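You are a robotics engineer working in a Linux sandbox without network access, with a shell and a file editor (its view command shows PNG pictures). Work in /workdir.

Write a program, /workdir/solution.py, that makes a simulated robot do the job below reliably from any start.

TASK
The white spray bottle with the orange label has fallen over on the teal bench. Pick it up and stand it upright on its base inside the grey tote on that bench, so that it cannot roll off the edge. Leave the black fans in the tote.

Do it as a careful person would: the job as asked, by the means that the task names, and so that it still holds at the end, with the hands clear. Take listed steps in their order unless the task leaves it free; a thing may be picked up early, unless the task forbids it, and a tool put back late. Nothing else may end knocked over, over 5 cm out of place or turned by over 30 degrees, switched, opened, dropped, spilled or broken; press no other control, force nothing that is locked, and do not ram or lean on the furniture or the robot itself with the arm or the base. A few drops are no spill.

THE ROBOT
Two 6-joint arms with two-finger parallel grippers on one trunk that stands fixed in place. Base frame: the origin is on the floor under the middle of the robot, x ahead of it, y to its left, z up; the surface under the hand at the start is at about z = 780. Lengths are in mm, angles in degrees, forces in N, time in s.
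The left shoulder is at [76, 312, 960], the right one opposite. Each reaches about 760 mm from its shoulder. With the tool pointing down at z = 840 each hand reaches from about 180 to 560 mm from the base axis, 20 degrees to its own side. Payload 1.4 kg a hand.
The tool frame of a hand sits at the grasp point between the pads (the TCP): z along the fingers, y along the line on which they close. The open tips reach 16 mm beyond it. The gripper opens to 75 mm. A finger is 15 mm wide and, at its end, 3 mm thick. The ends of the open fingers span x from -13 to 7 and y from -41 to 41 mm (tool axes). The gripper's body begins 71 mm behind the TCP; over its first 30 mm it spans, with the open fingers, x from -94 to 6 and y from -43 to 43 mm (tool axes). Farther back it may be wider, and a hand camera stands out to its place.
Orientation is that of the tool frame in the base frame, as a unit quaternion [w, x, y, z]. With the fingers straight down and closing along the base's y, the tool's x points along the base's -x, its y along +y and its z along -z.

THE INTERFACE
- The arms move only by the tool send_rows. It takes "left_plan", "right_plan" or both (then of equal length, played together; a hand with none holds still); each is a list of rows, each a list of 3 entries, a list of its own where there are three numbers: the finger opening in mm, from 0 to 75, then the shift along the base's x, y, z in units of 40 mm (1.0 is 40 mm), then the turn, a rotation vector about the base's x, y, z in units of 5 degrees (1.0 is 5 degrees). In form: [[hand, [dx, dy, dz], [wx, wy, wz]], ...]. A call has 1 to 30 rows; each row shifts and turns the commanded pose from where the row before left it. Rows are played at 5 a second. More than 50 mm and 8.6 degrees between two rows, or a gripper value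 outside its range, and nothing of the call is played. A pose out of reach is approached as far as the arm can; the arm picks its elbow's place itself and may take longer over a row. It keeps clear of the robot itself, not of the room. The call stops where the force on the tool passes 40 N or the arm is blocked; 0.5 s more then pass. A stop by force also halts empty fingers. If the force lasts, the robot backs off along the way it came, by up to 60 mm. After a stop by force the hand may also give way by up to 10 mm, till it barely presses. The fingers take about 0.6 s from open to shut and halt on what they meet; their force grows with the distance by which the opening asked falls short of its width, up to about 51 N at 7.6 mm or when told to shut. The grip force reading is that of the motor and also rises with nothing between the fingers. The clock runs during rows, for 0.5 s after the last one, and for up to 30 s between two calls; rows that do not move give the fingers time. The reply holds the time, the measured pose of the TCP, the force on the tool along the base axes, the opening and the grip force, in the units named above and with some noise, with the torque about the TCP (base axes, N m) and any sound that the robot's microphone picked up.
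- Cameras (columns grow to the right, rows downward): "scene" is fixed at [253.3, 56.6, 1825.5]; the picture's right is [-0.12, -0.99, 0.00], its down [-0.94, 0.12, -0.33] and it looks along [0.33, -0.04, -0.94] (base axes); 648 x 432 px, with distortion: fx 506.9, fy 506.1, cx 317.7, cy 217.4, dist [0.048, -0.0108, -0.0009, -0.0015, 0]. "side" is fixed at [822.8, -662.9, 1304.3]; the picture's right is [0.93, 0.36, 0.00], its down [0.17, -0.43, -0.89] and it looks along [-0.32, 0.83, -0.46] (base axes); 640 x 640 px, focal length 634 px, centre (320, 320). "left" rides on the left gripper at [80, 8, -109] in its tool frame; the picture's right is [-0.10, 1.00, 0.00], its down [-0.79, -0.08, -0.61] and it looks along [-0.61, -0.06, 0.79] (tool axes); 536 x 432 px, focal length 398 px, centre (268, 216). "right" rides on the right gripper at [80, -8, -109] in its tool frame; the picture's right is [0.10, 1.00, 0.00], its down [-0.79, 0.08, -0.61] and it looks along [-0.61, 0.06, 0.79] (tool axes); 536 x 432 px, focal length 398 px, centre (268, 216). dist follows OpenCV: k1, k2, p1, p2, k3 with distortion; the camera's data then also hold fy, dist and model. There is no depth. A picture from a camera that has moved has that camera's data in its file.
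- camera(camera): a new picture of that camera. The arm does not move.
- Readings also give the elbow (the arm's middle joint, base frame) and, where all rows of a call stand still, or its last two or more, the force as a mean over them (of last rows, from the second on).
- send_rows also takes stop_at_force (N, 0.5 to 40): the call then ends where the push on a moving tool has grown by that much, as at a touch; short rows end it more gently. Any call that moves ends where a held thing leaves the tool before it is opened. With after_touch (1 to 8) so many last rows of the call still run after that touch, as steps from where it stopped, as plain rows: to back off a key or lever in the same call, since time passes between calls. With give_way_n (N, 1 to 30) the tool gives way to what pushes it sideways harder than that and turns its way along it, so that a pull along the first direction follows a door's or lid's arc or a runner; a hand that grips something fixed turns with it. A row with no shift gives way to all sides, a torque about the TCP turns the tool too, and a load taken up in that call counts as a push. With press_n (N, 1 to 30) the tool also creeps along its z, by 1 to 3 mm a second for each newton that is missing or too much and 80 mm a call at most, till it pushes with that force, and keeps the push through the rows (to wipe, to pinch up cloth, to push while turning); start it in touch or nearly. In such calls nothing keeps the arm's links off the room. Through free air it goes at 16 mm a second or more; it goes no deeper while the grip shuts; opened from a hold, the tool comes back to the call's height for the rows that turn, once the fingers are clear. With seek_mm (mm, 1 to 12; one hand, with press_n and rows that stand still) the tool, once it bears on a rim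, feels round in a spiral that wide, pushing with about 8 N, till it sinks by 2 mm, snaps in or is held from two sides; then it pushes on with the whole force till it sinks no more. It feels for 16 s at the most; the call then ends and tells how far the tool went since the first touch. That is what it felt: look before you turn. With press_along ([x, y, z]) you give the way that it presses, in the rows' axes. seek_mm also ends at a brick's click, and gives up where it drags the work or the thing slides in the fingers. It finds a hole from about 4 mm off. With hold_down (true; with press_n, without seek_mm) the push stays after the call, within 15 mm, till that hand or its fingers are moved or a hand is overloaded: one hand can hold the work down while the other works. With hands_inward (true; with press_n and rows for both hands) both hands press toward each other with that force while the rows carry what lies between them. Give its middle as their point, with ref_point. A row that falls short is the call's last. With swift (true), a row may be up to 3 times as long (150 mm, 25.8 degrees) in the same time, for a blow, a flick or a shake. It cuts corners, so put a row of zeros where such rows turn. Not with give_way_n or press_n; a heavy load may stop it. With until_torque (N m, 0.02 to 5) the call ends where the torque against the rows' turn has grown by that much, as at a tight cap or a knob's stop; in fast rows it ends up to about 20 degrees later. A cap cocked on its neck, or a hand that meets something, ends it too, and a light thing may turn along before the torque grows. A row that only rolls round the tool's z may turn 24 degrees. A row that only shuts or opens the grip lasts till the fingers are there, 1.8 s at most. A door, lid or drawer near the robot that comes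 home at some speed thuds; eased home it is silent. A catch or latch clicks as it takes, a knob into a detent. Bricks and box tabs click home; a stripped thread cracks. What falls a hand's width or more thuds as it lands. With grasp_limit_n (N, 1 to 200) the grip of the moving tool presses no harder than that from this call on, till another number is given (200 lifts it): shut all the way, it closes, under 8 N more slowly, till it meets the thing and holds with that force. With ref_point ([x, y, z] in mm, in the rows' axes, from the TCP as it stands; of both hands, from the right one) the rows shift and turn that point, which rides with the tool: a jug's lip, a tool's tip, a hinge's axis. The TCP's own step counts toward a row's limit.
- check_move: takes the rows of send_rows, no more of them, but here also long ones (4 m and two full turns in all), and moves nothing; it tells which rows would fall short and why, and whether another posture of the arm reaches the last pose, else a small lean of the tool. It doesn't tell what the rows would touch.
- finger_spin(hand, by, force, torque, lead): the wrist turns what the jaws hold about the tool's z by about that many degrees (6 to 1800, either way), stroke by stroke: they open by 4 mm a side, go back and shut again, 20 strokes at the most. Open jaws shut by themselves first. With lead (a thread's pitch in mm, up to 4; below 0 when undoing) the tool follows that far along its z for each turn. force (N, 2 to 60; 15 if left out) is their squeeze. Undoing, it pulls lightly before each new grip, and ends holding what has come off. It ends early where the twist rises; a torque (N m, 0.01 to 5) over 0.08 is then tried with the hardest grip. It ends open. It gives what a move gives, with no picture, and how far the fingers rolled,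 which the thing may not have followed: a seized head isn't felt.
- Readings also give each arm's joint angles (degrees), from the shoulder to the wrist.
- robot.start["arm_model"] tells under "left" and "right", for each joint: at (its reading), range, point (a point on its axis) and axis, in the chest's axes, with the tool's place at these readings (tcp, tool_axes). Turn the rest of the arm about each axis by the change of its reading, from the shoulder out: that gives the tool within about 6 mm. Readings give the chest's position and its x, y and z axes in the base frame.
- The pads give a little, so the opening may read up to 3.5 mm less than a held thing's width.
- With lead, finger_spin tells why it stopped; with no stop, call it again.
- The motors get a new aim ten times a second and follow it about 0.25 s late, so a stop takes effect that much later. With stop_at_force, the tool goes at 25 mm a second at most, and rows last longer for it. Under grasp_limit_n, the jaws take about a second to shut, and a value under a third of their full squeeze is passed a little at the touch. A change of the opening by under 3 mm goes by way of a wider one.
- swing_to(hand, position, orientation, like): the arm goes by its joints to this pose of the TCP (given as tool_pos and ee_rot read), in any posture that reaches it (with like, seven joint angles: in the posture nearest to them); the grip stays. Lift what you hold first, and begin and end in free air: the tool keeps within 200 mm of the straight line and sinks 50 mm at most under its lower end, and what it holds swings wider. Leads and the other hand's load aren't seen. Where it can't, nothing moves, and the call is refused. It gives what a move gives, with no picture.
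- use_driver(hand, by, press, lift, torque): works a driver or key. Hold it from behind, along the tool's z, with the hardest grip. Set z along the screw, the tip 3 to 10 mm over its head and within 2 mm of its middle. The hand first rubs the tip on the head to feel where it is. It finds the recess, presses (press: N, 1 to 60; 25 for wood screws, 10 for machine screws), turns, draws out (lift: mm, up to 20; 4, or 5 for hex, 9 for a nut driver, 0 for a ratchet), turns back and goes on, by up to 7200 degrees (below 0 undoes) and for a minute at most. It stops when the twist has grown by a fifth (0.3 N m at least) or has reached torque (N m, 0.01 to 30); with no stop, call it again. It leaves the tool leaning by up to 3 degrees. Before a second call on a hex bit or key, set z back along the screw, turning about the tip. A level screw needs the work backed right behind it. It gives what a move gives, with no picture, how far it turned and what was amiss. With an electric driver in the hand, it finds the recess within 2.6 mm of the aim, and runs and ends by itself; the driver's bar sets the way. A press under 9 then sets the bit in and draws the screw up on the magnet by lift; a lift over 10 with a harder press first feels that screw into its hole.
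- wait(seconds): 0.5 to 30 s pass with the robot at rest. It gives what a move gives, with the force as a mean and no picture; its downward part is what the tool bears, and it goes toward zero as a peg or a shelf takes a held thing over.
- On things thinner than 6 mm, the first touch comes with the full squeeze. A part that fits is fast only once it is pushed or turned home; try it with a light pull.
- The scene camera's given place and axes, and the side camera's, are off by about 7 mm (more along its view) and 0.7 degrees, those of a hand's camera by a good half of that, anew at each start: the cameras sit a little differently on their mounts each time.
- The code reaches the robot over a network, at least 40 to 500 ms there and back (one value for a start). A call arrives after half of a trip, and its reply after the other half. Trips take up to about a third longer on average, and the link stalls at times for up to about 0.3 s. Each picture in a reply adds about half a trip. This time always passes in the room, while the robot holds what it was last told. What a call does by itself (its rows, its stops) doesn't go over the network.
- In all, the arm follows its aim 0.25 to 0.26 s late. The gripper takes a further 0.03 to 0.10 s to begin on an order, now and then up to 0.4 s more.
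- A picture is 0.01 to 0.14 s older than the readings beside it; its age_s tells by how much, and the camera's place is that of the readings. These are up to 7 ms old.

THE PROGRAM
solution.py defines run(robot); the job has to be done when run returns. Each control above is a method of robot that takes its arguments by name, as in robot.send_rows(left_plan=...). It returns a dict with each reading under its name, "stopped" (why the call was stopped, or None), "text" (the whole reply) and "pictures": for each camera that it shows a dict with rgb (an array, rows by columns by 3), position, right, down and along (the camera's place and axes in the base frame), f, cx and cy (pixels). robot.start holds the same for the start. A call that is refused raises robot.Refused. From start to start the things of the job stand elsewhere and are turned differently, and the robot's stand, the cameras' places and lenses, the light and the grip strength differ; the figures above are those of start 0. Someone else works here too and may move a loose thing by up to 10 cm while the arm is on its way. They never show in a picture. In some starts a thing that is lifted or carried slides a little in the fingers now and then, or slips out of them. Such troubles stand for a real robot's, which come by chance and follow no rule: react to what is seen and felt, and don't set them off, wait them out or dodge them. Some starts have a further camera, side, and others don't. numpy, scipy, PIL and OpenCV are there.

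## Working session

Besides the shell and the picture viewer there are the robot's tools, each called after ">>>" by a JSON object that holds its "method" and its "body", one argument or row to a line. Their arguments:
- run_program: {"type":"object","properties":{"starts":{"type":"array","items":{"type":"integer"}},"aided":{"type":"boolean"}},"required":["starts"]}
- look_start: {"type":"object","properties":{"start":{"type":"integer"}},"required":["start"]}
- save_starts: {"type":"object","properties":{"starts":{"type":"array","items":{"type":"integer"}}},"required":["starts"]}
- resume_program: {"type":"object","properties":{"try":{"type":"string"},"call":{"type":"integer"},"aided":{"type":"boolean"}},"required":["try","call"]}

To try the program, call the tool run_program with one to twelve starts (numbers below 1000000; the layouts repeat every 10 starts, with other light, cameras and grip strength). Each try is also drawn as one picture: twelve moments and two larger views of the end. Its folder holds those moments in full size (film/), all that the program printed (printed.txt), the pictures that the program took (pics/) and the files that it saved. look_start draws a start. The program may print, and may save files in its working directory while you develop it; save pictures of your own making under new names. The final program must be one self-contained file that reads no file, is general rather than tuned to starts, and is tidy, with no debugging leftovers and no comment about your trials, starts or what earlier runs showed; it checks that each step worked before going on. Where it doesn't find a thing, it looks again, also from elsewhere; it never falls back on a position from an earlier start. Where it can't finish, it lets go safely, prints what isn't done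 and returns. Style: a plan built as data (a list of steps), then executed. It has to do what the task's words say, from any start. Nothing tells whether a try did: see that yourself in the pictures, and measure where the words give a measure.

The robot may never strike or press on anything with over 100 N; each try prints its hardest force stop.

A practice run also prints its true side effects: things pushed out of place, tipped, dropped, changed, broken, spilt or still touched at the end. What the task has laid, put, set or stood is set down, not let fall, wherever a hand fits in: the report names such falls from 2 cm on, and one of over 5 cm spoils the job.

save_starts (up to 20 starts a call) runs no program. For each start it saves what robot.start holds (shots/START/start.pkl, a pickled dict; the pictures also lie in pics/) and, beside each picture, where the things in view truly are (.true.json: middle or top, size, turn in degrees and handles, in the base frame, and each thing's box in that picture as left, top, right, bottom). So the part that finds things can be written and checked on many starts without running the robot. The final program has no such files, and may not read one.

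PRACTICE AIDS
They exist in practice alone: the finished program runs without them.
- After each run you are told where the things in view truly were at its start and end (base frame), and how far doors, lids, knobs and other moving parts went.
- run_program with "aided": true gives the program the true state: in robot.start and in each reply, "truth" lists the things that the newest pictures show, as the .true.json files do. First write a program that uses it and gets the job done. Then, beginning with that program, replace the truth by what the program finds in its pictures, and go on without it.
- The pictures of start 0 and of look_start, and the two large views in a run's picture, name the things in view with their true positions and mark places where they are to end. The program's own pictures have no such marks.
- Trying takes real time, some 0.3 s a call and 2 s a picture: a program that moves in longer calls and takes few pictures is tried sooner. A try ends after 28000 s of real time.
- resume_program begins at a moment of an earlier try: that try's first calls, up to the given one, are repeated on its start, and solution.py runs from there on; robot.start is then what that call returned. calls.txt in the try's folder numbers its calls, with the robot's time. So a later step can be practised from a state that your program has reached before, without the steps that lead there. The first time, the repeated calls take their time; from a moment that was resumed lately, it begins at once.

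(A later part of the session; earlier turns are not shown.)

```bash
cd /workdir; ls; wc -l src/* dev/*.py; cat src/10_geom.py src/20_things.py src/30_chain.py
```

```text
dev
pics
runs
shots
solution.py
src
start0
  124 src/10_geom.py
  148 src/20_things.py
   98 src/30_chain.py
  303 src/40_vision.py
   21 dev/e1.py
   42 dev/e2.py
   32 dev/e3.py
   41 dev/exp_common.py
   51 dev/kin.py
   35 dev/kin_core.py
   17 dev/lib.py
   14 dev/mont.py
    9 dev/summ.py
   10 dev/t1.py
   63 dev/t2.py
   22 dev/t3.py
   20 dev/t4.py
   15 dev/t5.py
   44 dev/util.py
  104 dev/vis0.py
 1213 total
import itertools
from dataclasses import dataclass

import cv2
import numpy as np
from scipy import ndimage
from scipy.spatial import ConvexHull
from scipy.spatial.transform import Rotation

# ------------------------------------------------------------------ geometry
# Lengths are in mm and angles in degrees. A pose is a 4 x 4 matrix; most
# helpers also take stacks of them.

X, Y, Z = 0, 1, 2
UP = np.array([0.0, 0.0, 1.0])
inv = np.linalg.inv


def norm(v):
    return np.linalg.norm(v, axis=-1)


def shift(x=0.0, y=0.0, z=0.0):
    at = np.stack(np.broadcast_arrays(x, y, z), -1)
    T = np.tile(np.eye(4), at.shape[:-1] + (1, 1))
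    T[..., :3, 3] = at
    return T


def turn(axis, angle):
    angle = np.radians(angle)
    i, j = (axis + 1) % 3, (axis + 2) % 3
    T = np.tile(np.eye(4), np.shape(angle) + (1, 1))
    T[..., i, i] = T[..., j, j] = np.cos(angle)
    T[..., j, i], T[..., i, j] = np.sin(angle), -np.sin(angle)
    return T


def apply(T, points):
    """A point, or rows of points, of frame T in the axes of its parent."""
    points = np.asarray(points, float)
    if points.ndim == 1:
        return T[..., :3, :3] @ points + T[..., :3, 3]
    return points @ np.swapaxes(T[..., :3, :3], -1, -2) + T[..., None, :3, 3]


def rotvec(T):
    return np.degrees(Rotation.from_matrix(T[..., :3, :3]).as_rotvec())


def turned(T, vector, point):
    """T after a rotation (a rotation vector) about a point."""
    R = np.eye(4)
    R[:3, :3] = cv2.Rodrigues(np.radians(np.asarray(vector, float)))[0]
    return shift(*point) @ R @ shift(*-np.asarray(point)) @ T


def between(A, B, count):
    """Poses along the straight way from A to B, without A itself."""
    spin, step = rotvec(B @ inv(A)), B[:3, 3] - A[:3, 3]
    return np.array([shift(*step * part) @ turned(A, spin * part, A[:3, 3])
                     for part in np.arange(1, count + 1) / count])


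def tilt(T):
    """The angle between a frame's z and the vertical."""
    return np.degrees(np.arccos(np.clip(T[..., 2, 2], -1, 1)))


def righting(T):
    """The smallest rotation vector that makes a frame's z vertical."""
    axis = np.cross(T[:3, 2], UP)
    return axis / max(norm(axis), 1e-9) * tilt(T)


def bearing(v):
    return np.degrees(np.arctan2(v[..., 1], v[..., 0]))


def wrap(angle):
    return (angle + 180) % 360 - 180


def box(xs, ys, zs):
    return np.array(list(itertools.product(xs, ys, zs)), float)


def ring(z, a, b, squareness=2.0, count=24):
    """Points on an oval of half-axes a and b round the z axis."""
    t = np.arange(count) * 2 * np.pi / count
    xy = np.column_stack([np.cos(t), np.sin(t)])
    xy = np.sign(xy) * np.abs(xy) ** (2 / squareness) * [a, b]
    return np.column_stack([xy, np.full(count, z)])


def drum(radius, z0, z1, count=24):
    return np.vstack([ring(z, radius, radius, count=count) for z in (z0, z1)])


def slab(outline, half, bevel):
    """A plate with this outline in the xz plane and bevelled edges."""
    outer = np.array(outline, float)
    away = outer - outer.mean(0)
    inner = outer - bevel * away / np.abs(away).max(0)
    return np.array([(x, side * y, z) for side in (-1, 1)
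                     for rim, y in ((outer, half - bevel), (inner, half))
                     for x, z in rim])


def faces(solid):
    """The outward planes of the convex hull of some points."""
    return np.unique(ConvexHull(solid).equations.round(4), axis=0)


def cloud(solids, spacing):
    """Points spread through convex solids, their corners among them."""
    corners = np.vstack(solids)
    lines = [np.linspace(a, b, int(norm(a - b) / spacing) + 2)
             for solid in solids for a, b in itertools.combinations(solid, 2)]
    points = np.vstack(lines)
    cells = np.round(points / spacing)
    return np.vstack([corners, points[np.unique(cells, axis=0, return_index=True)[1]]])


# ---------------------------------------------------------------- the bottle
# Its frame: origin in the middle of the base, z up through the neck, the
# nozzle toward -x, the front label toward -y.

WHITE, ORANGE = 1, 2
WEIGHT = 8.0
BALANCE = np.array([0.0, 0.0, 85.0])
MIDDLE = np.array([0.0, 0.0, 135.0])
SECTIONS = [  # z, half width along x, half width along y
    (0, 47, 25), (5, 52, 28.4), (12, 52.5, 29), (98, 52, 29), (110, 49.7, 27.5),
    (120, 45.3, 25.3), (135, 37.5, 21), (150, 29.5, 19.7), (165, 21.5, 20),
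    (180, 14, 14.4), (186, 14, 14), (209, 13.6, 13.5)]
SQUARENESS = 2.7


def bottle_solids():
    """The bottle as convex pieces with their colours, the belly first."""
    rings = [ring(z, a, b, np.interp(z, [120, 180], [SQUARENESS, 2])) for z, a, b in SECTIONS]
    body = [np.vstack(rings[i:j + 1]) for i, j in ((0, 5), (5, 6), (6, 8), (8, 9), (9, 11))]
    head = [slab(outline, 11.8, 1.5) for outline in (
        [(-44.5, 249), (-43.5, 270), (22, 267), (31, 259.5), (14, 237), (-10.5, 238)],
        [(10.5, 237.5), (21, 267), (31, 259.5), (39, 229.5), (33.5, 225.5)])]
    collar = [drum(16.1, 208.5, 226), drum(10.7, 226, 238)]
    nozzle = [slab([(-58.5, 252), (-58.5, 266.5), (-44.5, 266.5), (-44.5, 252)], 7.5, 1)]
    trigger = [slab(outline, 6.6, 1) for outline in (
        [(-40.5, 246.5), (-32, 244.5), (-40, 222), (-47, 221)],
        [(-39.5, 222), (-47, 222), (-43.5, 201.5), (-39, 201)])]
    return ([(piece, WHITE) for piece in body + head]
            + [(piece, ORANGE) for piece in collar + nozzle + trigger])


def label_strips():
    """The orange parts of both labels as flat strips, with their normals."""
    strips = []
    for side, x0, x1, z0, z1 in ((-1, -47.5, 47.5, 13, 98), (1, -44.5, 44.5, 79, 86),
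                                 (1, -44.5, -41, 17, 79), (1, 41, 44.5, 17, 79)):
        xs = np.linspace(x0, x1, int((x1 - x0) / 15) + 2)
        ys = side * 29 * (1 - np.abs(xs / 52) ** SQUARENESS) ** (1 / SQUARENESS)
        for a, b in itertools.pairwise(zip(xs, ys)):
            normal = side * np.array([a[1] - b[1], b[0] - a[0], 0])
            strips.append((np.array([(*end, z) for end in (a, b) for z in (z0, z1)]), normal))
    return strips


class BottleModel:
    """The bottle's shape, for drawing it and for keeping clear of it."""

    CELL, CORNER = 2.0, np.array([-110.0, -80.0, -50.0])

    def __init__(self):
        solids, strips = bottle_solids(), label_strips()
        self.solids = [piece for piece, _ in solids]
        pieces = self.solids + [piece for piece, _ in strips]
        self.corners = np.vstack(pieces)
        self.starts = np.cumsum([0] + [len(piece) for piece in pieces])
        self.colour = np.array([0] + [c for _, c in solids] + [ORANGE] * len(strips), np.uint8)
        self.centres = np.array([piece.mean(0) for piece in pieces])
        self.normals = np.array([normal for _, normal in strips])
        self.points = np.vstack([ring(*section, SQUARENESS, 12) for section in
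                                 SECTIONS[::2] + [(40, 52, 29), (70, 52, 29), (98, 52, 29)]]
                                + [cloud(self.solids[5:], 25)[::4]])
        self.field = self._distance_field()

    def _distance_field(self):
        grid = np.indices((110, 80, 185)).transpose(1, 2, 3, 0) * self.CELL + self.CORNER
        free = np.ones(grid.shape[:3], bool)
        for solid in self.solids:
            low, high = ((f(solid, 0) - self.CORNER) // self.CELL for f in (np.min, np.max))
            part = tuple(slice(int(a), int(b) + 2) for a, b in zip(low, high))
            planes = faces(solid)
            free[part] &= (grid[part] @ planes[:, :3].T + planes[:, 3]).max(-1) > 0.5
        outside, inside = (ndimage.distance_transform_edt(m, self.CELL) for m in (free, ~free))
        return (outside - inside).astype(np.float32)

    def distance(self, bottle, points):
        """How far points are from the bottle at this pose; below 0 inside it."""
        cells = (apply(inv(bottle), points) - self.CORNER) / self.CELL
        nearest = np.clip(np.round(cells), 0, np.array(self.field.shape) - 1).astype(int)
        return self.field[tuple(np.moveaxis(nearest, -1, 0))] + self.CELL * np.maximum(
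            norm(cells - nearest) - 1, 0) * 0.5

    def lowest(self, bottle):
        return apply(bottle, self.corners)[..., 2].min(-1)

    def back_to_front(self, eye):
        """The pieces that an eye (in the bottle's frame) may see, in painting order."""
        count = len(self.solids)
        depth = norm(self.centres - eye)
        depth[count:] = depth[0] - 0.01
        facing = ((eye - self.centres[count:]) * self.normals).sum(1) > 0
        shown = np.concatenate([np.ones(count, bool), facing])
        return [i for i in np.argsort(-depth) if shown[i]]


BOTTLE = BottleModel()

# ------------------------------------------------------------ bench and tote
# The tote's frame: origin under its middle at z = 0, y along its length.

BENCH, TOTE_FLOOR, RIM = 780.0, 784.0, 900.0
TOTE_OUTER, TOTE_INNER = np.array([150.0, 200.0]), np.array([134.0, 184.0])
RIM_WIDTH = 12.0
FAN_RADIUS, FAN_TOP = 47.0, 802.0
STAND = box((-60, 178), (-425, 425), (830, 895))


def outside_box(points, half):
    """Signed distance from a box or rectangle round the origin."""
    over = np.abs(points) - half
    return norm(np.maximum(over, 0)) + np.minimum(over.max(-1), 0)


def over_top(across, above):
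    """Distance from an upright prism, given those from its outline and its top."""
    return (np.hypot(np.maximum(across, 0), np.maximum(above, 0))
            + np.minimum(np.maximum(across, above), 0))


@dataclass
class Room:
    """What stands on the bench besides the bottle."""
    tote: np.ndarray
    fans: np.ndarray

    def in_tote(self, points):
        """How far inside the tote's walls points are, seen from above."""
        return -outside_box(apply(inv(self.tote), points)[..., :2], TOTE_INNER)

    def floor_under(self, point):
        return TOTE_FLOOR if self.in_tote(point) > 0 else BENCH

    def distance(self, points):
        """How far points are from the tote's walls, the fans and the robot's stand."""
        flat = apply(inv(self.tote), points)[..., :2]
        wall = np.maximum(outside_box(flat, TOTE_OUTER), -outside_box(flat, TOTE_INNER))
        gap = over_top(wall, points[..., 2] - RIM)
        for fan in self.fans:
            across = norm(points[..., :2] - fan) - FAN_RADIUS
            gap = np.minimum(gap, over_top(across, points[..., 2] - FAN_TOP))
        return np.minimum(gap, outside_box(points - STAND.mean(0), np.ptp(STAND, axis=0) / 2))

    def walls(self):
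        (x0, y0), (x1, y1) = TOTE_OUTER - RIM_WIDTH, TOTE_OUTER
        spans = [((s * x0, s * x1), (-y1, y1)) for s in (-1, 1)]
        spans += [((-x1, x1), (s * y0, s * y1)) for s in (-1, 1)]
        return [apply(self.tote, box(xs, ys, (BENCH, RIM))) for xs, ys in spans]


# ------------------------------------------------------------ the arm's model

SIDES = {"left": 1, "right": -1}
SHOULDER_OFFSET, UPPER_ARM, FOREARM, FOREARM_BEND, WRIST = 20.0, 264.0, 252.3, 13.76, 74.0
TOOL_OFFSET = np.array([44.0, 0.0, 166.4])
GIVE = np.array([0.72, 0.72, 0.72, 5.7, 5.7, 5.7])  # how each joint yields, degrees per N m
OPEN = 75.0


def finger_solids(gap):
    blade = [(5, 16, 3), (-9, 16, 3), (5, -20, 11), (-58, -38, 8), (5, -71, 30), (-58, -71, 28)]
    heel = [(-58, -38, 8), (-100, -54, 20), (-100, -71, 20), (-58, -71, 28)]
    return [np.array([(x, side * (gap / 2 + y), z) for x, z, thick in part for y in (0, thick)])
            for side in (-1, 1) for part in (blade, heel)]


class Chain:
    """Kinematics and shape of one arm; q holds its six joint angles."""

    def __init__(self, hand, start):
        model = start["arm_model"][hand]
        self.side = SIDES[hand]
        self.low, self.high = np.delete(model["range"], 2, axis=0).T
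        self.low[2] = FOREARM_BEND
        self.foot = np.add(start["chest position"], [*model["point"][0][:2], model["point"][1][2]])
        lens = 8 * self.side
        self.camera = [box((-14, 80), (lens - 5, lens + 5), (-123, -113)),
                       apply(shift(87, lens, -118) @ turn(Y, -38), box(*[(-11, 11)] * 3))]
        self.palm = [box((-94, 6), (-50, 50), (-101, -71)),
                     apply(shift(-TOOL_OFFSET[0]), drum(32, -200, -101, 8))]
        self.links = [[box((-38, 38), (-38, 38), (40, UPPER_ARM + 35))],
                      [box((-70, 30), (-38, 38), (-20, FOREARM + 10))],
                      [box((-87, -32), (-33, 33), (-50, 33)),
                       box((-38, 38), (-52, 52), (-110, -42))]]
        self.link_points = [cloud(solids, 45) for solids in self.links]
        self.clouds = {}

    def frames(self, q):
        """The frames of upper arm, forearm, wrist and tool."""
        q = np.moveaxis(np.asarray(q, float), -1, 0)
        upper = shift(*self.foot) @ turn(Z, -self.side * q[0]) @ shift(SHOULDER_OFFSET) @ turn(Y, q[1])
        fore = upper @ shift(z=UPPER_ARM) @ turn(Y, q[2] - FOREARM_BEND)
        wrist = fore @ shift(z=FOREARM) @ turn(Y, q[3] + FOREARM_BEND) @ shift(z=WRIST)
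        hand = wrist @ turn(X, self.side * (90 - q[4])) @ turn(Z, -self.side * q[5])
        return upper, fore, wrist, hand @ shift(*TOOL_OFFSET)

    def tool(self, q):
        return self.frames(q)[3]

    def solve(self, T):
        """Joint angles for tool poses, and the slack left to the nearest joint
        limit (degrees) or to the arm's full stretch (mm): below 0 is out of reach."""
        centre = apply(T, -TOOL_OFFSET) - self.foot
        swing = bearing(centre)
        R = (turn(Z, -swing) @ T)[..., :3, :3]
        pitch = np.arctan2(R[..., 0, 2], R[..., 2, 2])
        lean = np.degrees(np.arcsin(np.clip(R[..., 1, 2], -1, 1)))
        out = norm(centre[..., :2]) - SHOULDER_OFFSET - WRIST * np.sin(pitch)
        up = centre[..., 2] - WRIST * np.cos(pitch)
        span = np.hypot(out, up)
        bend = np.arccos(np.clip(
            (span ** 2 - UPPER_ARM ** 2 - FOREARM ** 2) / (2 * UPPER_ARM * FOREARM), -1, 1))
        shoulder = np.degrees(np.arctan2(out, up) - np.arctan2(
            FOREARM * np.sin(bend), UPPER_ARM + FOREARM * np.cos(bend)))
        elbow = np.degrees(bend) + FOREARM_BEND
        across = R[..., 0, :] * np.cos(pitch)[..., None] - R[..., 2, :] * np.sin(pitch)[..., None]
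        q = np.stack([-self.side * swing, shoulder, elbow,
                      wrap(np.degrees(pitch) - shoulder - elbow),
                      90 + self.side * lean, self.side * bearing(across)], -1)
        slack = np.minimum(q - self.low, self.high - q).min(-1)
        return q, np.minimum(slack, UPPER_ARM + FOREARM - span)

    def sag(self, q, load):
        """How far the joints yield to a load: (weight, its place in the tool frame)."""
        weight, place = load
        nudged = np.asarray(q)[..., None, :] + 0.01 * np.vstack([np.zeros(6), np.eye(6)])
        height = apply(self.tool(nudged), place)[..., 2] / 1000
        return -GIVE * weight * (height[..., 1:] - height[..., :1]) / np.radians(0.01)

    def solids(self, q, gap):
        """The whole arm as convex solids in the base frame."""
        groups = self.links + [self.palm + finger_solids(gap) + self.camera]
        return [apply(frame, solid) for frame, group in zip(self.frames(q), groups) for solid in group]

    def hand_points(self, gap, fingers=True):
        """Points all over the hand, in the tool frame."""
        if (gap, fingers) not in self.clouds:
            parts = [cloud(self.palm, 22), cloud(self.camera, 12)]
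            parts += [cloud(finger_solids(gap), 14)] if fingers else []
            self.clouds[gap, fingers] = np.vstack(parts)
        return self.clouds[gap, fingers]

    def points(self, q, gap):
        """Points all over forearm, wrist and hand, in the base frame."""
        groups = self.link_points[1:] + [self.hand_points(gap)]
        return np.concatenate([apply(*pair) for pair in zip(self.frames(q)[1:], groups)], -2)
```

```bash
cd /workdir; cat src/40_vision.py; cat dev/lib.py; cat /tmp/bash_jobs.1000/2f29087835a5/stdout | head -70
```

```text
# -------------------------------------------------------------------- vision

WORK_AREA = ((120, 1000), (-750, 750))  # x and y between which things are looked for


def sample(image, pixels):
    method = cv2.INTER_NEAREST if image.dtype == np.uint8 else cv2.INTER_LINEAR
    grid = pixels.astype(np.float32).reshape(len(pixels), -1, 2)
    return cv2.remap(image, grid, None, method).reshape(pixels.shape[:-1] + image.shape[2:])


class View:
    """A picture, where its camera stood, and the solids that may hide things in it."""

    def __init__(self, picture, offset=(0, 0, 0), blockers=()):
        self.lens = picture
        left, _, right = np.linalg.svd(np.column_stack([picture[k] for k in ("right", "down", "along")]))
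        self.axes = left @ right
        self.eye = np.add(picture["position"], offset)
        self.rgb = np.asarray(picture["rgb"], np.float32)[..., :3]
        red, green, blue = np.moveaxis(self.rgb, -1, 0)
        self.white = np.sqrt(self.rgb.min(2) / 255)
        self.orange = (np.clip(2 * (red - blue) / (red + 25) - 0.3, 0, 1)
                       * np.clip(6 * (red - green) / (red + 25) + 0.6, 0, 1))
        self.teal = np.clip(8 * (np.minimum(green, blue + 20) - red) / (green + 25) - 0.8, 0, 1)
        self.blockers = list(blockers)
        self.planes = [faces(solid) for solid in self.blockers]

    def block(self, solids):
        self.planes += [faces(solid) for solid in solids]

    def project(self, points):
        local = (points - self.eye) @ self.axes
        x, y = np.moveaxis(local[..., :2] / np.maximum(local[..., 2:], 8), -1, 0)
        k1, k2, p1, p2, k3 = self.lens.get("dist", np.zeros(5))
        r = np.minimum(x * x + y * y, 1.5)
        grow = 1 + r * (k1 + r * (k2 + r * k3))
        x, y = (x * grow + 2 * p1 * x * y + p2 * (r + 2 * x * x),
                y * grow + 2 * p2 * x * y + p1 * (r + 2 * y * y))
        f = self.lens["f"]
        return np.stack([self.lens["cx"] + f * x, self.lens["cy"] + self.lens.get("fy", f) * y], -1) - 0.5

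    def shows(self, pixels):
        return ((pixels > 2) & (pixels < np.array(self.white.shape[::-1]) - 3)).all(-1)

    def at_height(self, point, z):
        """Where the line of sight through a point meets a level plane."""
        return self.eye + (point - self.eye) * (z - self.eye[2]) / (point[2] - self.eye[2])

    def hidden(self, points, margin):
        """Which points lie behind a blocker, each taken as grown by a margin."""
        hidden = np.zeros(len(points), bool)
        for planes in self.planes:
            near = planes[:, :3] @ self.eye + planes[:, 3] - margin
            far = points @ planes[:, :3].T + planes[:, 3] - margin
            crossing = near / np.where(near == far, 1e-9, near - far)
            enter = np.where(near > 0, np.where(far > 0, 2, crossing), 0).max(1)
            hidden |= enter < np.where((near <= 0) & (far > 0), crossing, 1).min(1)
        return hidden

    def unblocked(self):
        """A picture that is 0 wherever the robot may be in the way, else 1."""
        mask = np.ones(self.white.shape, np.uint8)
        for solid in self.blockers:
            cv2.fillConvexPoly(mask, cv2.convexHull(self.project(solid).astype(np.int32)), 0)
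        return cv2.erode(mask, np.ones((11, 11)), borderValue=1).astype(np.float32)

    def likeness(self):
        """For and against each pixel being the bottle's white, and its orange."""
        bench = self.rgb[..., 1][self.teal > 0.9]
        level = np.median(bench) if bench.size else 130.0
        white = np.clip((self.rgb.min(2) / level - 1.05) / 0.2, -1, 1)
        seen = self.unblocked()
        return seen * white, seen * np.maximum(3 * self.orange - 1, 0.3 * white - 0.5)


def plan_grid(z, cell, area=WORK_AREA):
    """Points of a level plane, x along the rows and y along the columns."""
    xs, ys = (np.arange(*span, cell) for span in area)
    return np.stack(np.broadcast_arrays(xs[:, None], ys, float(z)), -1)


def paint(view, bottle, shape=None, corner=0.0, scale=1.0):
    """Draws the bottle's pieces by number; also gives the edges of their outlines."""
    pixels = ((view.project(apply(bottle, BOTTLE.corners)) - corner) * scale).astype(np.float32)
    fine = np.round(pixels * 16).astype(np.int32)
    pieces, edges = np.zeros(shape or view.white.shape, np.uint8), []
    for i in BOTTLE.back_to_front(apply(inv(bottle), view.eye)):
        first, last = BOTTLE.starts[i:i + 2]
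        hull = first + cv2.convexHull(pixels[first:last], returnPoints=False)[:, 0]
        cv2.fillConvexPoly(pieces, fine[hull], int(i) + 1, shift=4)
        edges += [(a, b, i + 1) for a, b in zip(hull, (*hull[1:], hull[0]))]
    return pieces, pixels, np.array(edges)


def outline(view, bottle):
    """Points on the bottle's visible outlines and colour borders: their places,
    their outward normals in the picture, and the colours inside and outside."""
    pieces, pixels, edges = paint(view, bottle)
    run = pixels[edges[:, 1]] - pixels[edges[:, 0]]
    lengths = np.minimum(norm(run), 600) + 1e-6
    ends = np.cumsum(lengths)
    marks = np.arange(0, ends[-1], max(2.5, ends[-1] / 1500))
    k = np.searchsorted(ends, marks)
    left = ((ends[k] - marks) / lengths[k])[:, None]
    points = apply(bottle, BOTTLE.corners[edges[k, 0]] * left + BOTTLE.corners[edges[k, 1]] * (1 - left))
    normals = run[k, ::-1] * [1, -1] / (norm(run[k])[:, None] + 1e-6)
    at = view.project(points)
    inside, outside = BOTTLE.colour[edges[k, 2]], BOTTLE.colour[sample(pieces, at + 1.8 * normals)]
    keep = (sample(pieces, at - 0.8 * normals) == edges[k, 2]) & (inside != outside) & view.shows(at)
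    keep &= (points - view.eye) @ view.axes[:, 2] > 25
    keep[keep] = ~view.hidden(points[keep], 3)
    return points[keep], normals[keep], inside[keep], outside[keep]


def edge_offsets(view, points, normals, inside, outside, reach):
    """How many pixels along each normal the expected edge is seen, and how surely."""
    steps = np.arange(-8, 9) * reach / 6
    lines = view.project(points)[:, None] + normals[:, None] * steps[:, None]
    orange = 0.3 * sample(view.orange, lines)
    signal = np.where((inside == ORANGE)[:, None], orange,
                      np.where((outside == ORANGE)[:, None], -orange, sample(view.white, lines)))
    drop = np.maximum(signal[:, :-4] + signal[:, 1:-3] - signal[:, 3:-1] - signal[:, 4:], 0) / 2
    steps = steps[2:-2]
    best = np.clip((drop * np.exp(-0.7 * (steps / reach) ** 2)).argmax(1), 1, len(steps) - 2)
    before, peak, after = (drop[np.arange(len(best)), best + i] for i in (-1, 0, 1))
    part = np.clip((after - before) / (2 * np.maximum(2 * peak - before - after, 1e-3)), -1, 1)
    return steps[best] + part * reach / 6, np.clip(peak / 0.08, 0, 1) ** 2


def agreement(view, bottle):
    """The share of the bottle's visible outline that the picture confirms."""
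    seen = outline(view, bottle)
    if len(seen[0]) < 25:
        return 0.0
    near = max(1.5, 0.8 * view.lens["f"] / norm(seen[0] - view.eye).min())
    offsets, sure = edge_offsets(view, *seen, 2 * near)
    return float(np.mean(sure * (np.abs(offsets) < near)))


def fit_bottle(views, guess, anchor=MIDDLE, loose=(30, 10), drift=0.01, floor=None, first=20):
    """Fits the bottle's pose to its edges in some pictures.

    loose: how far the guess may be off (mm at the anchor point, degrees);
    drift: how far each camera may be from its given place; floor: the height
    at which the bottle rests; first: how far (mm) edges are looked for at first.
    Gives the pose and each camera's offset."""
    count = 6 + 3 * len(views)
    stiffness = np.concatenate([np.repeat(loose, 3), np.full(count - 6, drift)]) ** -2.0
    bottle, offsets = guess, np.zeros((len(views), 3))
    for search in np.geomspace(first, 2, 11):
        centre, rows = apply(bottle, anchor), []
        for i, view in enumerate(views):
            points, normals, *colours = outline(view, shift(*-offsets[i]) @ bottle)
            if len(points) < 10:
                continue
            reach = max(3, search * view.lens["f"] / np.median(norm(points - view.eye)))
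            found, sure = edge_offsets(view, points, normals, *colours, reach)
            moved = view.project(points[:, None] + 0.1 * np.eye(3)) - view.project(points)[:, None]
            slope = 10 * (moved * normals[:, None]).sum(-1)
            rates = np.zeros((len(points), count))
            rates[:, :6] = np.hstack([slope, np.radians(np.cross(points + offsets[i] - centre, slope))])
            rates[:, 6 + 3 * i:9 + 3 * i] = -slope
            rows.append(np.column_stack([rates / reach, found / reach, sure]))
        if not rows:
            break
        rates, found, sure = np.split(np.vstack(rows), [count, count + 1], axis=1)
        pull = np.concatenate([apply(guess, anchor) - centre, rotvec(guess @ inv(bottle)), -offsets.ravel()])
        known, wanted = np.diag(stiffness), stiffness * pull
        if floor is not None:
            corners = apply(bottle, BOTTLE.corners)
            low = corners[corners[:, 2].argmin()]
            rate = np.concatenate([UP, np.radians(np.cross(low - centre, UP)), np.zeros(count - 6)])
            known, wanted = known + np.outer(rate, rate) / 4, wanted + rate * (floor - low[2]) / 4
        step = np.zeros(count)
        for _ in range(3):
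            weighted = rates * sure * 2 / (1 + ((found - rates @ step[:, None]) / 0.3) ** 2)
            step = np.linalg.solve(weighted.T @ rates + known, weighted.T @ found[:, 0] + wanted)
        bottle = shift(*step[:3]) @ turned(bottle, step[3:6], centre)
        offsets = offsets + step[6:].reshape(-1, 3)
    return bottle, offsets


def resting_poses():
    """Ways for the bottle to stand, lean or lie, with its middle over the origin."""
    for lean, roll in [(0, 0), *itertools.product((35, 65, 90), (0, 90, 180, 270))]:
        for heading in range(0, 360, 15):
            bottle = turn(Z, heading) @ turn(Y, lean) @ turn(Z, roll) @ shift(*-MIDDLE)
            yield shift(z=BENCH - BOTTLE.lowest(bottle)) @ bottle


def bottle_guesses(view, white, orange):
    """Poses whose drawing matches the colours round the likeliest spots, best first."""
    grid = plan_grid(BENCH + 80, 6)
    near_white, near_orange = (ndimage.gaussian_filter(sample(np.maximum(m, 0), view.project(grid)), 7)
                               for m in (white, orange))
    promise, guesses = near_white * np.sqrt(near_orange), []
    for _ in range(3):
        spot = grid.reshape(-1, 3)[promise.argmax()]
        if promise.max() < 0.002:
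            break
        promise[norm(grid - spot) < 220] = 0
        scale = norm(spot - view.eye) / view.lens["f"] / 4
        corner = view.project(spot) - 90 / scale
        window = corner + plan_grid(0, 1, ((0, 180), (0, 180)))[..., 1::-1] / scale
        maps = [sample(cv2.GaussianBlur(m, (0, 0), 1), window) for m in (white, orange)]
        for bottle in resting_poses():
            middle = view.at_height(spot, apply(bottle, MIDDLE)[2])
            bottle = shift(*middle[:2]) @ bottle
            drawn = BOTTLE.colour[paint(view, bottle, (100, 100), corner + 40 / scale, scale)[0]]
            match = sum(cv2.matchTemplate(m, (drawn == colour).astype(np.float32), cv2.TM_CCORR)
                        for m, colour in zip(maps, (WHITE, ORANGE)))
            _, score, _, best = cv2.minMaxLoc(match)
            across = (view.project(middle + np.eye(3)[:2]) - view.project(middle)).T
            guesses.append((score, shift(*np.linalg.solve(across, (np.array(best) - 40) / scale)) @ bottle))
    return [bottle for _, bottle in sorted(guesses, key=lambda guess: -guess[0])]


def find_bottle(view):
    """The bottle's pose from one picture, or None."""
    white, orange = view.likeness()
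    best, best_score = None, 0.0
    for guess in bottle_guesses(view, white, orange)[:14]:
        bottle, _ = fit_bottle([view], guess, loose=(25, 15))
        drawn = BOTTLE.colour[paint(view, bottle)[0]]
        pixel = norm(apply(bottle, MIDDLE) - view.eye) / view.lens["f"]
        area = white[drawn == WHITE].sum() + orange[drawn == ORANGE].sum()
        edges = agreement(view, bottle)
        if edges > 0.45 and area * pixel ** 2 > 1200 and area * edges > best_score:
            best, best_score = bottle, area * edges
    return best


def rim_lines(inset):
    """Points along the tote's four sides, this far inside its outline."""
    x, y = TOTE_OUTER - inset
    along = np.linspace(-0.93, 0.93, 24)
    sides = [(s * x, along * y) for s in (-1, 1)] + [(along * x, s * y) for s in (-1, 1)]
    return np.array([np.column_stack(np.broadcast_arrays(a, b, RIM)) for a, b in sides])


def rim_match(view, totes, blur):
    """How well each of some poses lays the tote's rim on a light band round a grey inside."""
    soft = cv2.GaussianBlur(view.rgb, (0, 0), blur)
    seen = view.unblocked()
    insets = (-4.5, 2.5, RIM_WIDTH - 2.5, RIM_WIDTH + 4.5)
    lines = [view.project(apply(totes, rim_lines(inset).reshape(-1, 3))) for inset in insets]
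    beyond, outer, inner, within = (np.log(sample(soft, line) + 10) for line in lines)
    contrast = np.minimum(norm(outer - beyond), 0.35) + np.clip((inner - within).sum(-1) / 1.7, -0.1, 0.35)
    known = sample(seen, lines[0]) * view.shows(lines[0])
    sides = (contrast * known + 0.1 * (1 - known)).reshape(len(totes), 4, -1).mean(-1)
    green = sample(view.teal, np.concatenate(lines[2:], 1)).mean(-1)
    return np.sqrt(np.maximum(sides, 0)).mean(-1) - green


def find_tote(view):
    """The tote's pose from one picture, or None."""
    cell = 10
    grid = plan_grid(RIM, cell, ((0, 1300), (-1000, 1000)))
    pixels = view.project(grid)
    teal = sample(view.teal, pixels)
    places = np.zeros((0, 4))
    for yaw in range(-90, 90, 6):
        cells = apply(turn(Z, -yaw), plan_grid(0, cell, ((-300, 301), (-300, 301))))
        out = outside_box(cells[..., :2], TOTE_OUTER)
        inside, round_it = out < -5, (out > 5) & (out < 45)
        fit = cv2.filter2D(teal, -1, round_it / round_it.sum() - 4 * inside / inside.sum())
        peaks = (fit == ndimage.maximum_filter(fit, 9)) & (fit > 0.03)
        places = np.vstack([places, np.column_stack([grid[peaks][:, :2], np.full(peaks.sum(), yaw), fit[peaks]])])
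    best = None, 0.38
    for x, y, yaw, _ in places[np.argsort(-places[:, 3])[:12]]:
        tote = shift(x, y) @ turn(Z, yaw)
        for span, step, blur in ((70, 7, 1.8), (9, 3, 1.0), (3, 1, 0.7)):
            moves = np.arange(-span, span + 1, step)
            dx, dy, spin = box(moves, moves, np.arange(-2, 3) * step * 0.28).T
            totes = tote @ shift(dx, dy) @ turn(Z, spin)
            match = rim_match(view, totes, blur)
            tote = totes[match.argmax()]
        if match.max() > best[1]:
            best = tote, match.max()
    return best[0]


def find_fans(view, tote):
    """The middles of the dark discs on the tote's floor."""
    cell, reach = 3, FAN_RADIUS + 15
    grid = apply(tote, plan_grid(FAN_TOP - 5, cell, [(-half, half) for half in TOTE_OUTER]))
    pixels = view.project(grid)
    seen = ~view.hidden(grid.reshape(-1, 3), 0).reshape(grid.shape[:2]) & view.shows(pixels)
    if seen.mean() < 0.1:
        return np.zeros((0, 2))
    light = sample(view.rgb.max(2), pixels)
    dark = seen * np.clip((0.62 - light / np.percentile(light[seen], 70)) / 0.12, -1, 1)
    radius = norm(plan_grid(0, cell, [(-reach, reach + 1)] * 2))
    disc = radius < FAN_RADIUS
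    fit = cv2.filter2D(dark.astype(np.float32), -1, disc / disc.sum(), borderType=cv2.BORDER_CONSTANT)
    fans = []
    while fit.max() > 0.15:
        fans.append(grid.reshape(-1, 3)[fit.argmax(), :2])
        fit[norm(grid[..., :2] - fans[-1]) < 1.7 * FAN_RADIUS] = 0
    return np.array(fans).reshape(-1, 2)


import sys,glob,time,os
sys.path.insert(0,'/workdir/dev')
from util import *
for f in sorted(glob.glob('/workdir/src/[1-8]*.py')): exec(compile(open(f).read(),f,'exec'))
def qof(st,h): return np.delete(st['arm_model'][h]['at'],2)
def blockers(st): return [s for h in SIDES for s in Chain(h,st).solids(qof(st,h),75)]
def TRUE(s):
    if s%10==7: return np.load('/workdir/dev/T7.npy')
    return truthT(things(s%10)+things(10+s%10))
def TOTE(s): return np.array([t for t in things(s%10) if 'top' in t][0]['top'])
def overlay(V,T,size=380):
    im=V.rgb.astype('u1');P,n,kind,_=outline(V,T);p=V.project(P);al=V.project(apply(T,BOTTLE.corners))
    lo=np.maximum(al.min(0)-8,0);hi=np.minimum(al.max(0)+8,im.shape[1::-1]);k=size/max(hi-lo);c=(lo+hi)/2
    A=np.array([[k,0,size/2-k*c[0]],[0,k,size/2-k*c[1]]]);im=cv2.warpAffine(im,A,(size,size),flags=cv2.INTER_CUBIC)
    for q,kk in zip(p@A[:,:2].T+A[:,2],kind): cv2.circle(im,(int(round(q[0])),int(round(q[1]))),1,(255,0,0) if kk==WHITE else (0,0,255),-1)
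    return im
ALL=sorted([int(os.path.basename(d)) for d in glob.glob('/workdir/shots/*')],key=lambda s:(s%10,s))
(array([20., 30., 80., 20., 50., 70.]), np.float64(47.99999999999999)) [ 326.70122716  221.27195845 1029.4312499 ] [326.7, 221.5, 1029.5] 510 161
(array([20., 30., 80., 20., 50., 70.]), np.float64(47.99999999999999)) [ 399.53472622 -301.48315382  884.68958508] [399.7, -301.4, 884.9] 510 161
0 [2. 5.] -0.1 m=0.81 [[144, -194], [90, -134], [57, 4], [90, 142]] [1. 5. 0.] [ 0. -0. -0.] a=0.71 2.8 6.6
10 [-15.  12.] -0.8 m=0.67 [[48, -198], [126, -178], [70, -120], [57, 3], [80, 138], [150, 179]] [-7. 11.  0.] [ 1.  0. -0.] a=0.74 2.7 7.5
20 [-9. -2.] 0.3 m=0.81 [[91, -140], [57, 1], [147, 83], [89, 139]] [-10.  -4.   0.] [-0.  0.  0.] a=0.78 2.7 6.4
30 [-2. -6.] -0.2 m=0.84 [[147, -173], [75, -137], [54, 1], [147, 97], [84, 148]] [-3. -5.  1.] [ 0.  0. -1.] a=0.78 3.0 6.6
40 [-10. -14.] -0.3 m=0.70 [[-136, -160], [71, -125], [-150, -79], [60, 1], [-150, 74], [79, 127], [-137, 155], [115, 198]] [ -9. -13.   1.] [-1.  0.  0.] a=0.80 2.7 11.5
1 [ 4. -4.] 0.4 m=0.77 [[37, -200], [91, -139], [148, -82], [54, 1], [135, 2], [146, 83], [89, 140], [35, 199]] [ 8. -4. -2.] [0. 0. 0.] a=0.79 2.7 14.0
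11 [-5. -8.] -0.1 m=0.80 [[144, -164], [72, -128], [54, 1], [75, 145], [147, 181]] [-0. -3. -1.] [-0.  0. -0.] a=0.83 3.1 12.6
21 [-12.  14.] -0.1 m=0.81 [[36, -200], [138, -161], [66, -125], [54, 1], [147, 106], [75, 142], [141, 190]] [-14.  15.   2.] [ 1. -1. -1.] a=0.86 3.3 13.5
31 [-13.   2.] 0.1 m=0.79 [[147, -149], [72, -119], [57, 4], [81, 142], [-129, 196], [141, 196]] [-12.   7.  -1.] [-0.  0. -0.] a=0.86 3.0 14.3
41 [ 3. -5.] -0.1 m=0.80 [[144, -146], [66, -128], [57, 4], [147, 100], [78, 142], [147, 184]] [ 3. -1.  0.] [ 0. -0. -0.] a=0.83 2.7 12.0
101 [ 7. -8.] -0.3 m=0.80 [[146, -183], [77, -140], [147, -99], [54, 1], [147, 96], [79, 139], [148, 180]] [ 7. -6. -0.] [ 0. -0. -0.] a=0.93 2.7 11.4
777771 [-3. 11.] 0.4 m=0.73 [[-140, -141], [73, -121], [-150, -60], [60, 1], [-150, 45], [74, 122], [-142, 147], [92, 200]] [-6.  8. -0.] [-1. -0.  0.] a=0.81 2.8 6.9
2 [11.  5.] -0.6 m=0.81 [[145, -177], [74, -141], [54, 0], [148, 99], [82, 147]] [8. 6. 0.] [ 0.  0. -1.] a=0.94 2.7 6.9
12 [-3. -7.] 0.0 m=0.81 [[147, -146], [69, -128], [54, 1], [93, 148]] [-4. -7.  0.] [-0.  0. -0.] a=0.86 2.9 6.9
22 [ 3. -4.] 0.2 m=0.81 [[147, -146], [69, -128], [60, 1], [147, 88], [84, 139], [143, 193]] [ 3. -2.  1.] [ 1. -0. -1.] a=0.76 2.5 6.4
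32 [-10.  -4.] 0.2 m=0.79 [[40, -200], [141, -161], [69, -125], [138, -80], [57, 4], [138, 7], [147, 97], [78, 139], [146, 181]] [-9. -5.  0.] [ 0.  0. -0.] a=0.71 2.8 7.2
42 [-3.  4.] -0.4 m=0.82 [[146, -156], [71, -125], [54, 1], [148, 87], [76, 126], [145, 168]] [-1.  4.  0.] [ 1.  0. -1.] a=0.86 3.9 7.6
3 [14.  1.] 0.8 m=0.80 [[149, -162], [77, -127], [60, 5], [82, 146]] [ 9. -3.  1.] [ 1. -0.  1.] a=0.94 2.8 7.4
13 [ -4. -10.] 0.6 m=0.81 [[146, -163], [73, -127], [57, 2], [77, 143], [145, 185]] [ -9. -14.   1.] [-0.  1.  1.] a=0.80 3.0 6.8
23 [  6. -12.] -0.8 m=0.78 [[33, -201], [132, -190], [76, -132], [57, 0], [74, 123], [146, 158]] [ 9. -6.  1.] [ 1. -0. -1.] a=0.74 3.2 6.4
33 [ 4. 11.] -0.1 m=0.78 [[-117, -200], [147, -161], [75, -125], [57, 4], [75, 127], [147, 163]] [ 6. 13.  1.] [ 2. -0. -1.] a=0.74 2.6 7.1
43 [ 7. -3.] -0.2 m=0.80 [[125, -200], [-135, -179], [84, -131], [60, 1], [75, 124], [144, 166], [-147, 166]] [ 5. -5.  1.] [ 0. -0.  0.] a=0.95 3.5 6.9
500003 [1. 3.] -0.1 m=0.79 [[147, -161], [75, -125], [57, 1], [75, 124], [147, 160]] [1. 3. 0.] [ 1. -0. -1.] a=0.76 2.6 6.7
4 [-4. -8.] 0.0 m=0.82 [[39, -200], [141, -161], [69, -125], [57, 1], [93, 139]] [-5. -7.  0.] [-0. -0. -0.] a=0.99 3.1 13.4
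14 [  2. -11.] -0.4 m=0.81 [[-133, -190], [89, -141], [57, 4], [79, 126], [136, 183]] [-1. -7.  0.] [ 0. -0. -0.] a=0.77 2.8 7.6
24 [-3. -5.] -0.4 m=0.80 [[146, -156], [74, -120], [57, 1], [148, 93], [85, 144]] [-3. -2.  1.] [ 0. -1. -1.] a=0.79 2.3 12.6
34 [-3. 15.] 0.0 m=0.76 [[-141, -173], [87, -131], [57, 4], [84, 133], [138, 193]] [-3. 17. -6.] [ 1. -2. -0.] a=0.88 2.5 8.0
44 [18. 21.] -0.2 m=0.80 [[90, -137], [60, 4], [81, 133], [139, 190]] [17. 22.  1.] [ 1. -1. -0.] a=0.72 3.8 6.5
104 [-5. -1.] 0.2 m=0.81 [[31, -200], [144, -146], [66, -128], [51, 1], [147, 112], [72, 142], [134, 193]] [-7. -0. -1.] [0. 0. 0.] a=0.93 2.4 11.5
5 [8. 4.] -0.1 m=0.80 [[39, -200], [144, -197], [90, -137], [57, 4], [72, 124], [147, 154]] [8. 6. 1.] [ 1. -0. -1.] a=0.69 2.8 7.1
15 [-6.  3.] 0.4 m=0.69 [[-125, -189], [73, -121], [60, 4], [74, 125], [146, 161]] [-6.  1.  0.] [ 1.  0. -0.] a=0.76 2.4 7.0
25 [-6. -1.] 0.1 m=0.73 [[-138, -188], [72, -125], [57, 1], [78, 127], [147, 169], [-147, 184]] [-8. -3.  0.] [0. 0. 0.] a=0.90 2.6 6.9
35 [8. 3.] -0.2 m=0.78 [[104, -197], [-127, -185], [75, -122], [60, 4], [78, 127], [-147, 166], [147, 169]] [9. 5. 1.] [ 2. -0. -1.] a=0.65 2.6 6.4
45 [-7.  3.] -0.2 m=0.77 [[38, -200], [143, -197], [90, -137], [147, -80], [135, 4], [54, 4], [72, 127], [144, 163]] [-6.  2.  1.] [ 1.  1. -0.] a=0.78 2.3 6.8
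500005 [-0. -1.] 0.2 m=0.80 [[-125, -191], [147, -167], [75, -131], [57, 1], [78, 127], [147, 169]] [ 0. -1.  0.] [ 0. -0. -0.] a=0.84 2.6 6.5
6 [ 6. -9.] 0.0 m=0.81 [[-120, -185], [93, -143], [57, 4], [81, 133], [144, 184]] [ 3. -6.  2.] [ 0. -1.  1.] a=0.96 2.4 6.5
16 [15. 18.] 0.8 m=0.78 [[149, -144], [71, -127], [57, 2], [82, 146]] [12. 11.  1.] [ 0. -1.  1.] a=0.83 2.6 12.8
26 [10. -4.] 0.6 m=0.82 [[91, -139], [57, 2], [83, 146]] [10. -5. -0.] [-0. -0.  1.] a=0.96 3.0 12.1
36 [-7.  4.] 0.3 m=0.80 [[31, -200], [145, -145], [67, -128], [51, 1], [89, 139]] [-6.  5. -2.] [1. 1. 1.] a=0.87 2.6 12.5
46 [5. 8.] 0.0 m=0.83 [[147, -194], [90, -137], [57, 4], [81, 130], [138, 187]] [2. 9. 2.] [ 2. -1.  0.] a=0.84 2.5 6.7
106 [ 9. -1.] 0.7 m=0.73 [[-139, -160], [73, -121], [60, 5], [74, 125], [-143, 164], [109, 197]] [10. -4.  4.] [ 0. -2.  1.] a=0.81 2.3 13.1
7 [16. 26.] -0.7 m=0.79 [[145, -184], [76, -141], [146, -100], [60, 3], [148, 95], [-115, 149]] [16. 25.  1.] [ 1. -1. -0.] a=0.96 2.3 11.9
17 [ 22. -19.] 0.1 m=0.81 [[144, -194], [87, -137], [60, 1], [141, 4], [126, 103], [-123, 160]] [ 21. -19.   1.] [ 0. -1.  0.] a=0.94 2.7 13.2
27 [ 11. -14.] 0.7 m=0.77 [[44, -199], [95, -136], [135, -12], [54, -1], [104, 62], [-116, 132]] [  8. -14.  -1.] [-2. -0. -0.] a=0.96 3.1 13.6
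37 [3. 3.] -0.4 m=0.80 [[32, -200], [-133, -178], [89, -144], [60, 4], [97, 75], [-134, 149], [91, 198]] [4. 2. 2.] [-0. -2. -1.] a=0.94 2.5 12.3
47 [7. 3.] 0.8 m=0.73 [[135, -186], [-136, -166], [80, -127], [60, 5], [-151, 65], [119, 96], [-134, 143]] [5. 4. 0.] [ 1. -1.  1.] a=0.96 2.5 11.7
107 [13. -2.] -0.4 m=0.81 [[-145, -154], [89, -144], [60, 1], [-150, 71], [115, 108], [-131, 149]] [14. -2. -1.] [ 1. -0. -0.] a=0.92 2.4 11.8
777777 [ 2. -2.] 0.3 m=0.81 [[-134, -180], [91, -140], [57, 1], [146, 110], [-127, 153]] [ 4. -0. -3.] [0. 0. 0.] a=0.97 2.1 11.7
```

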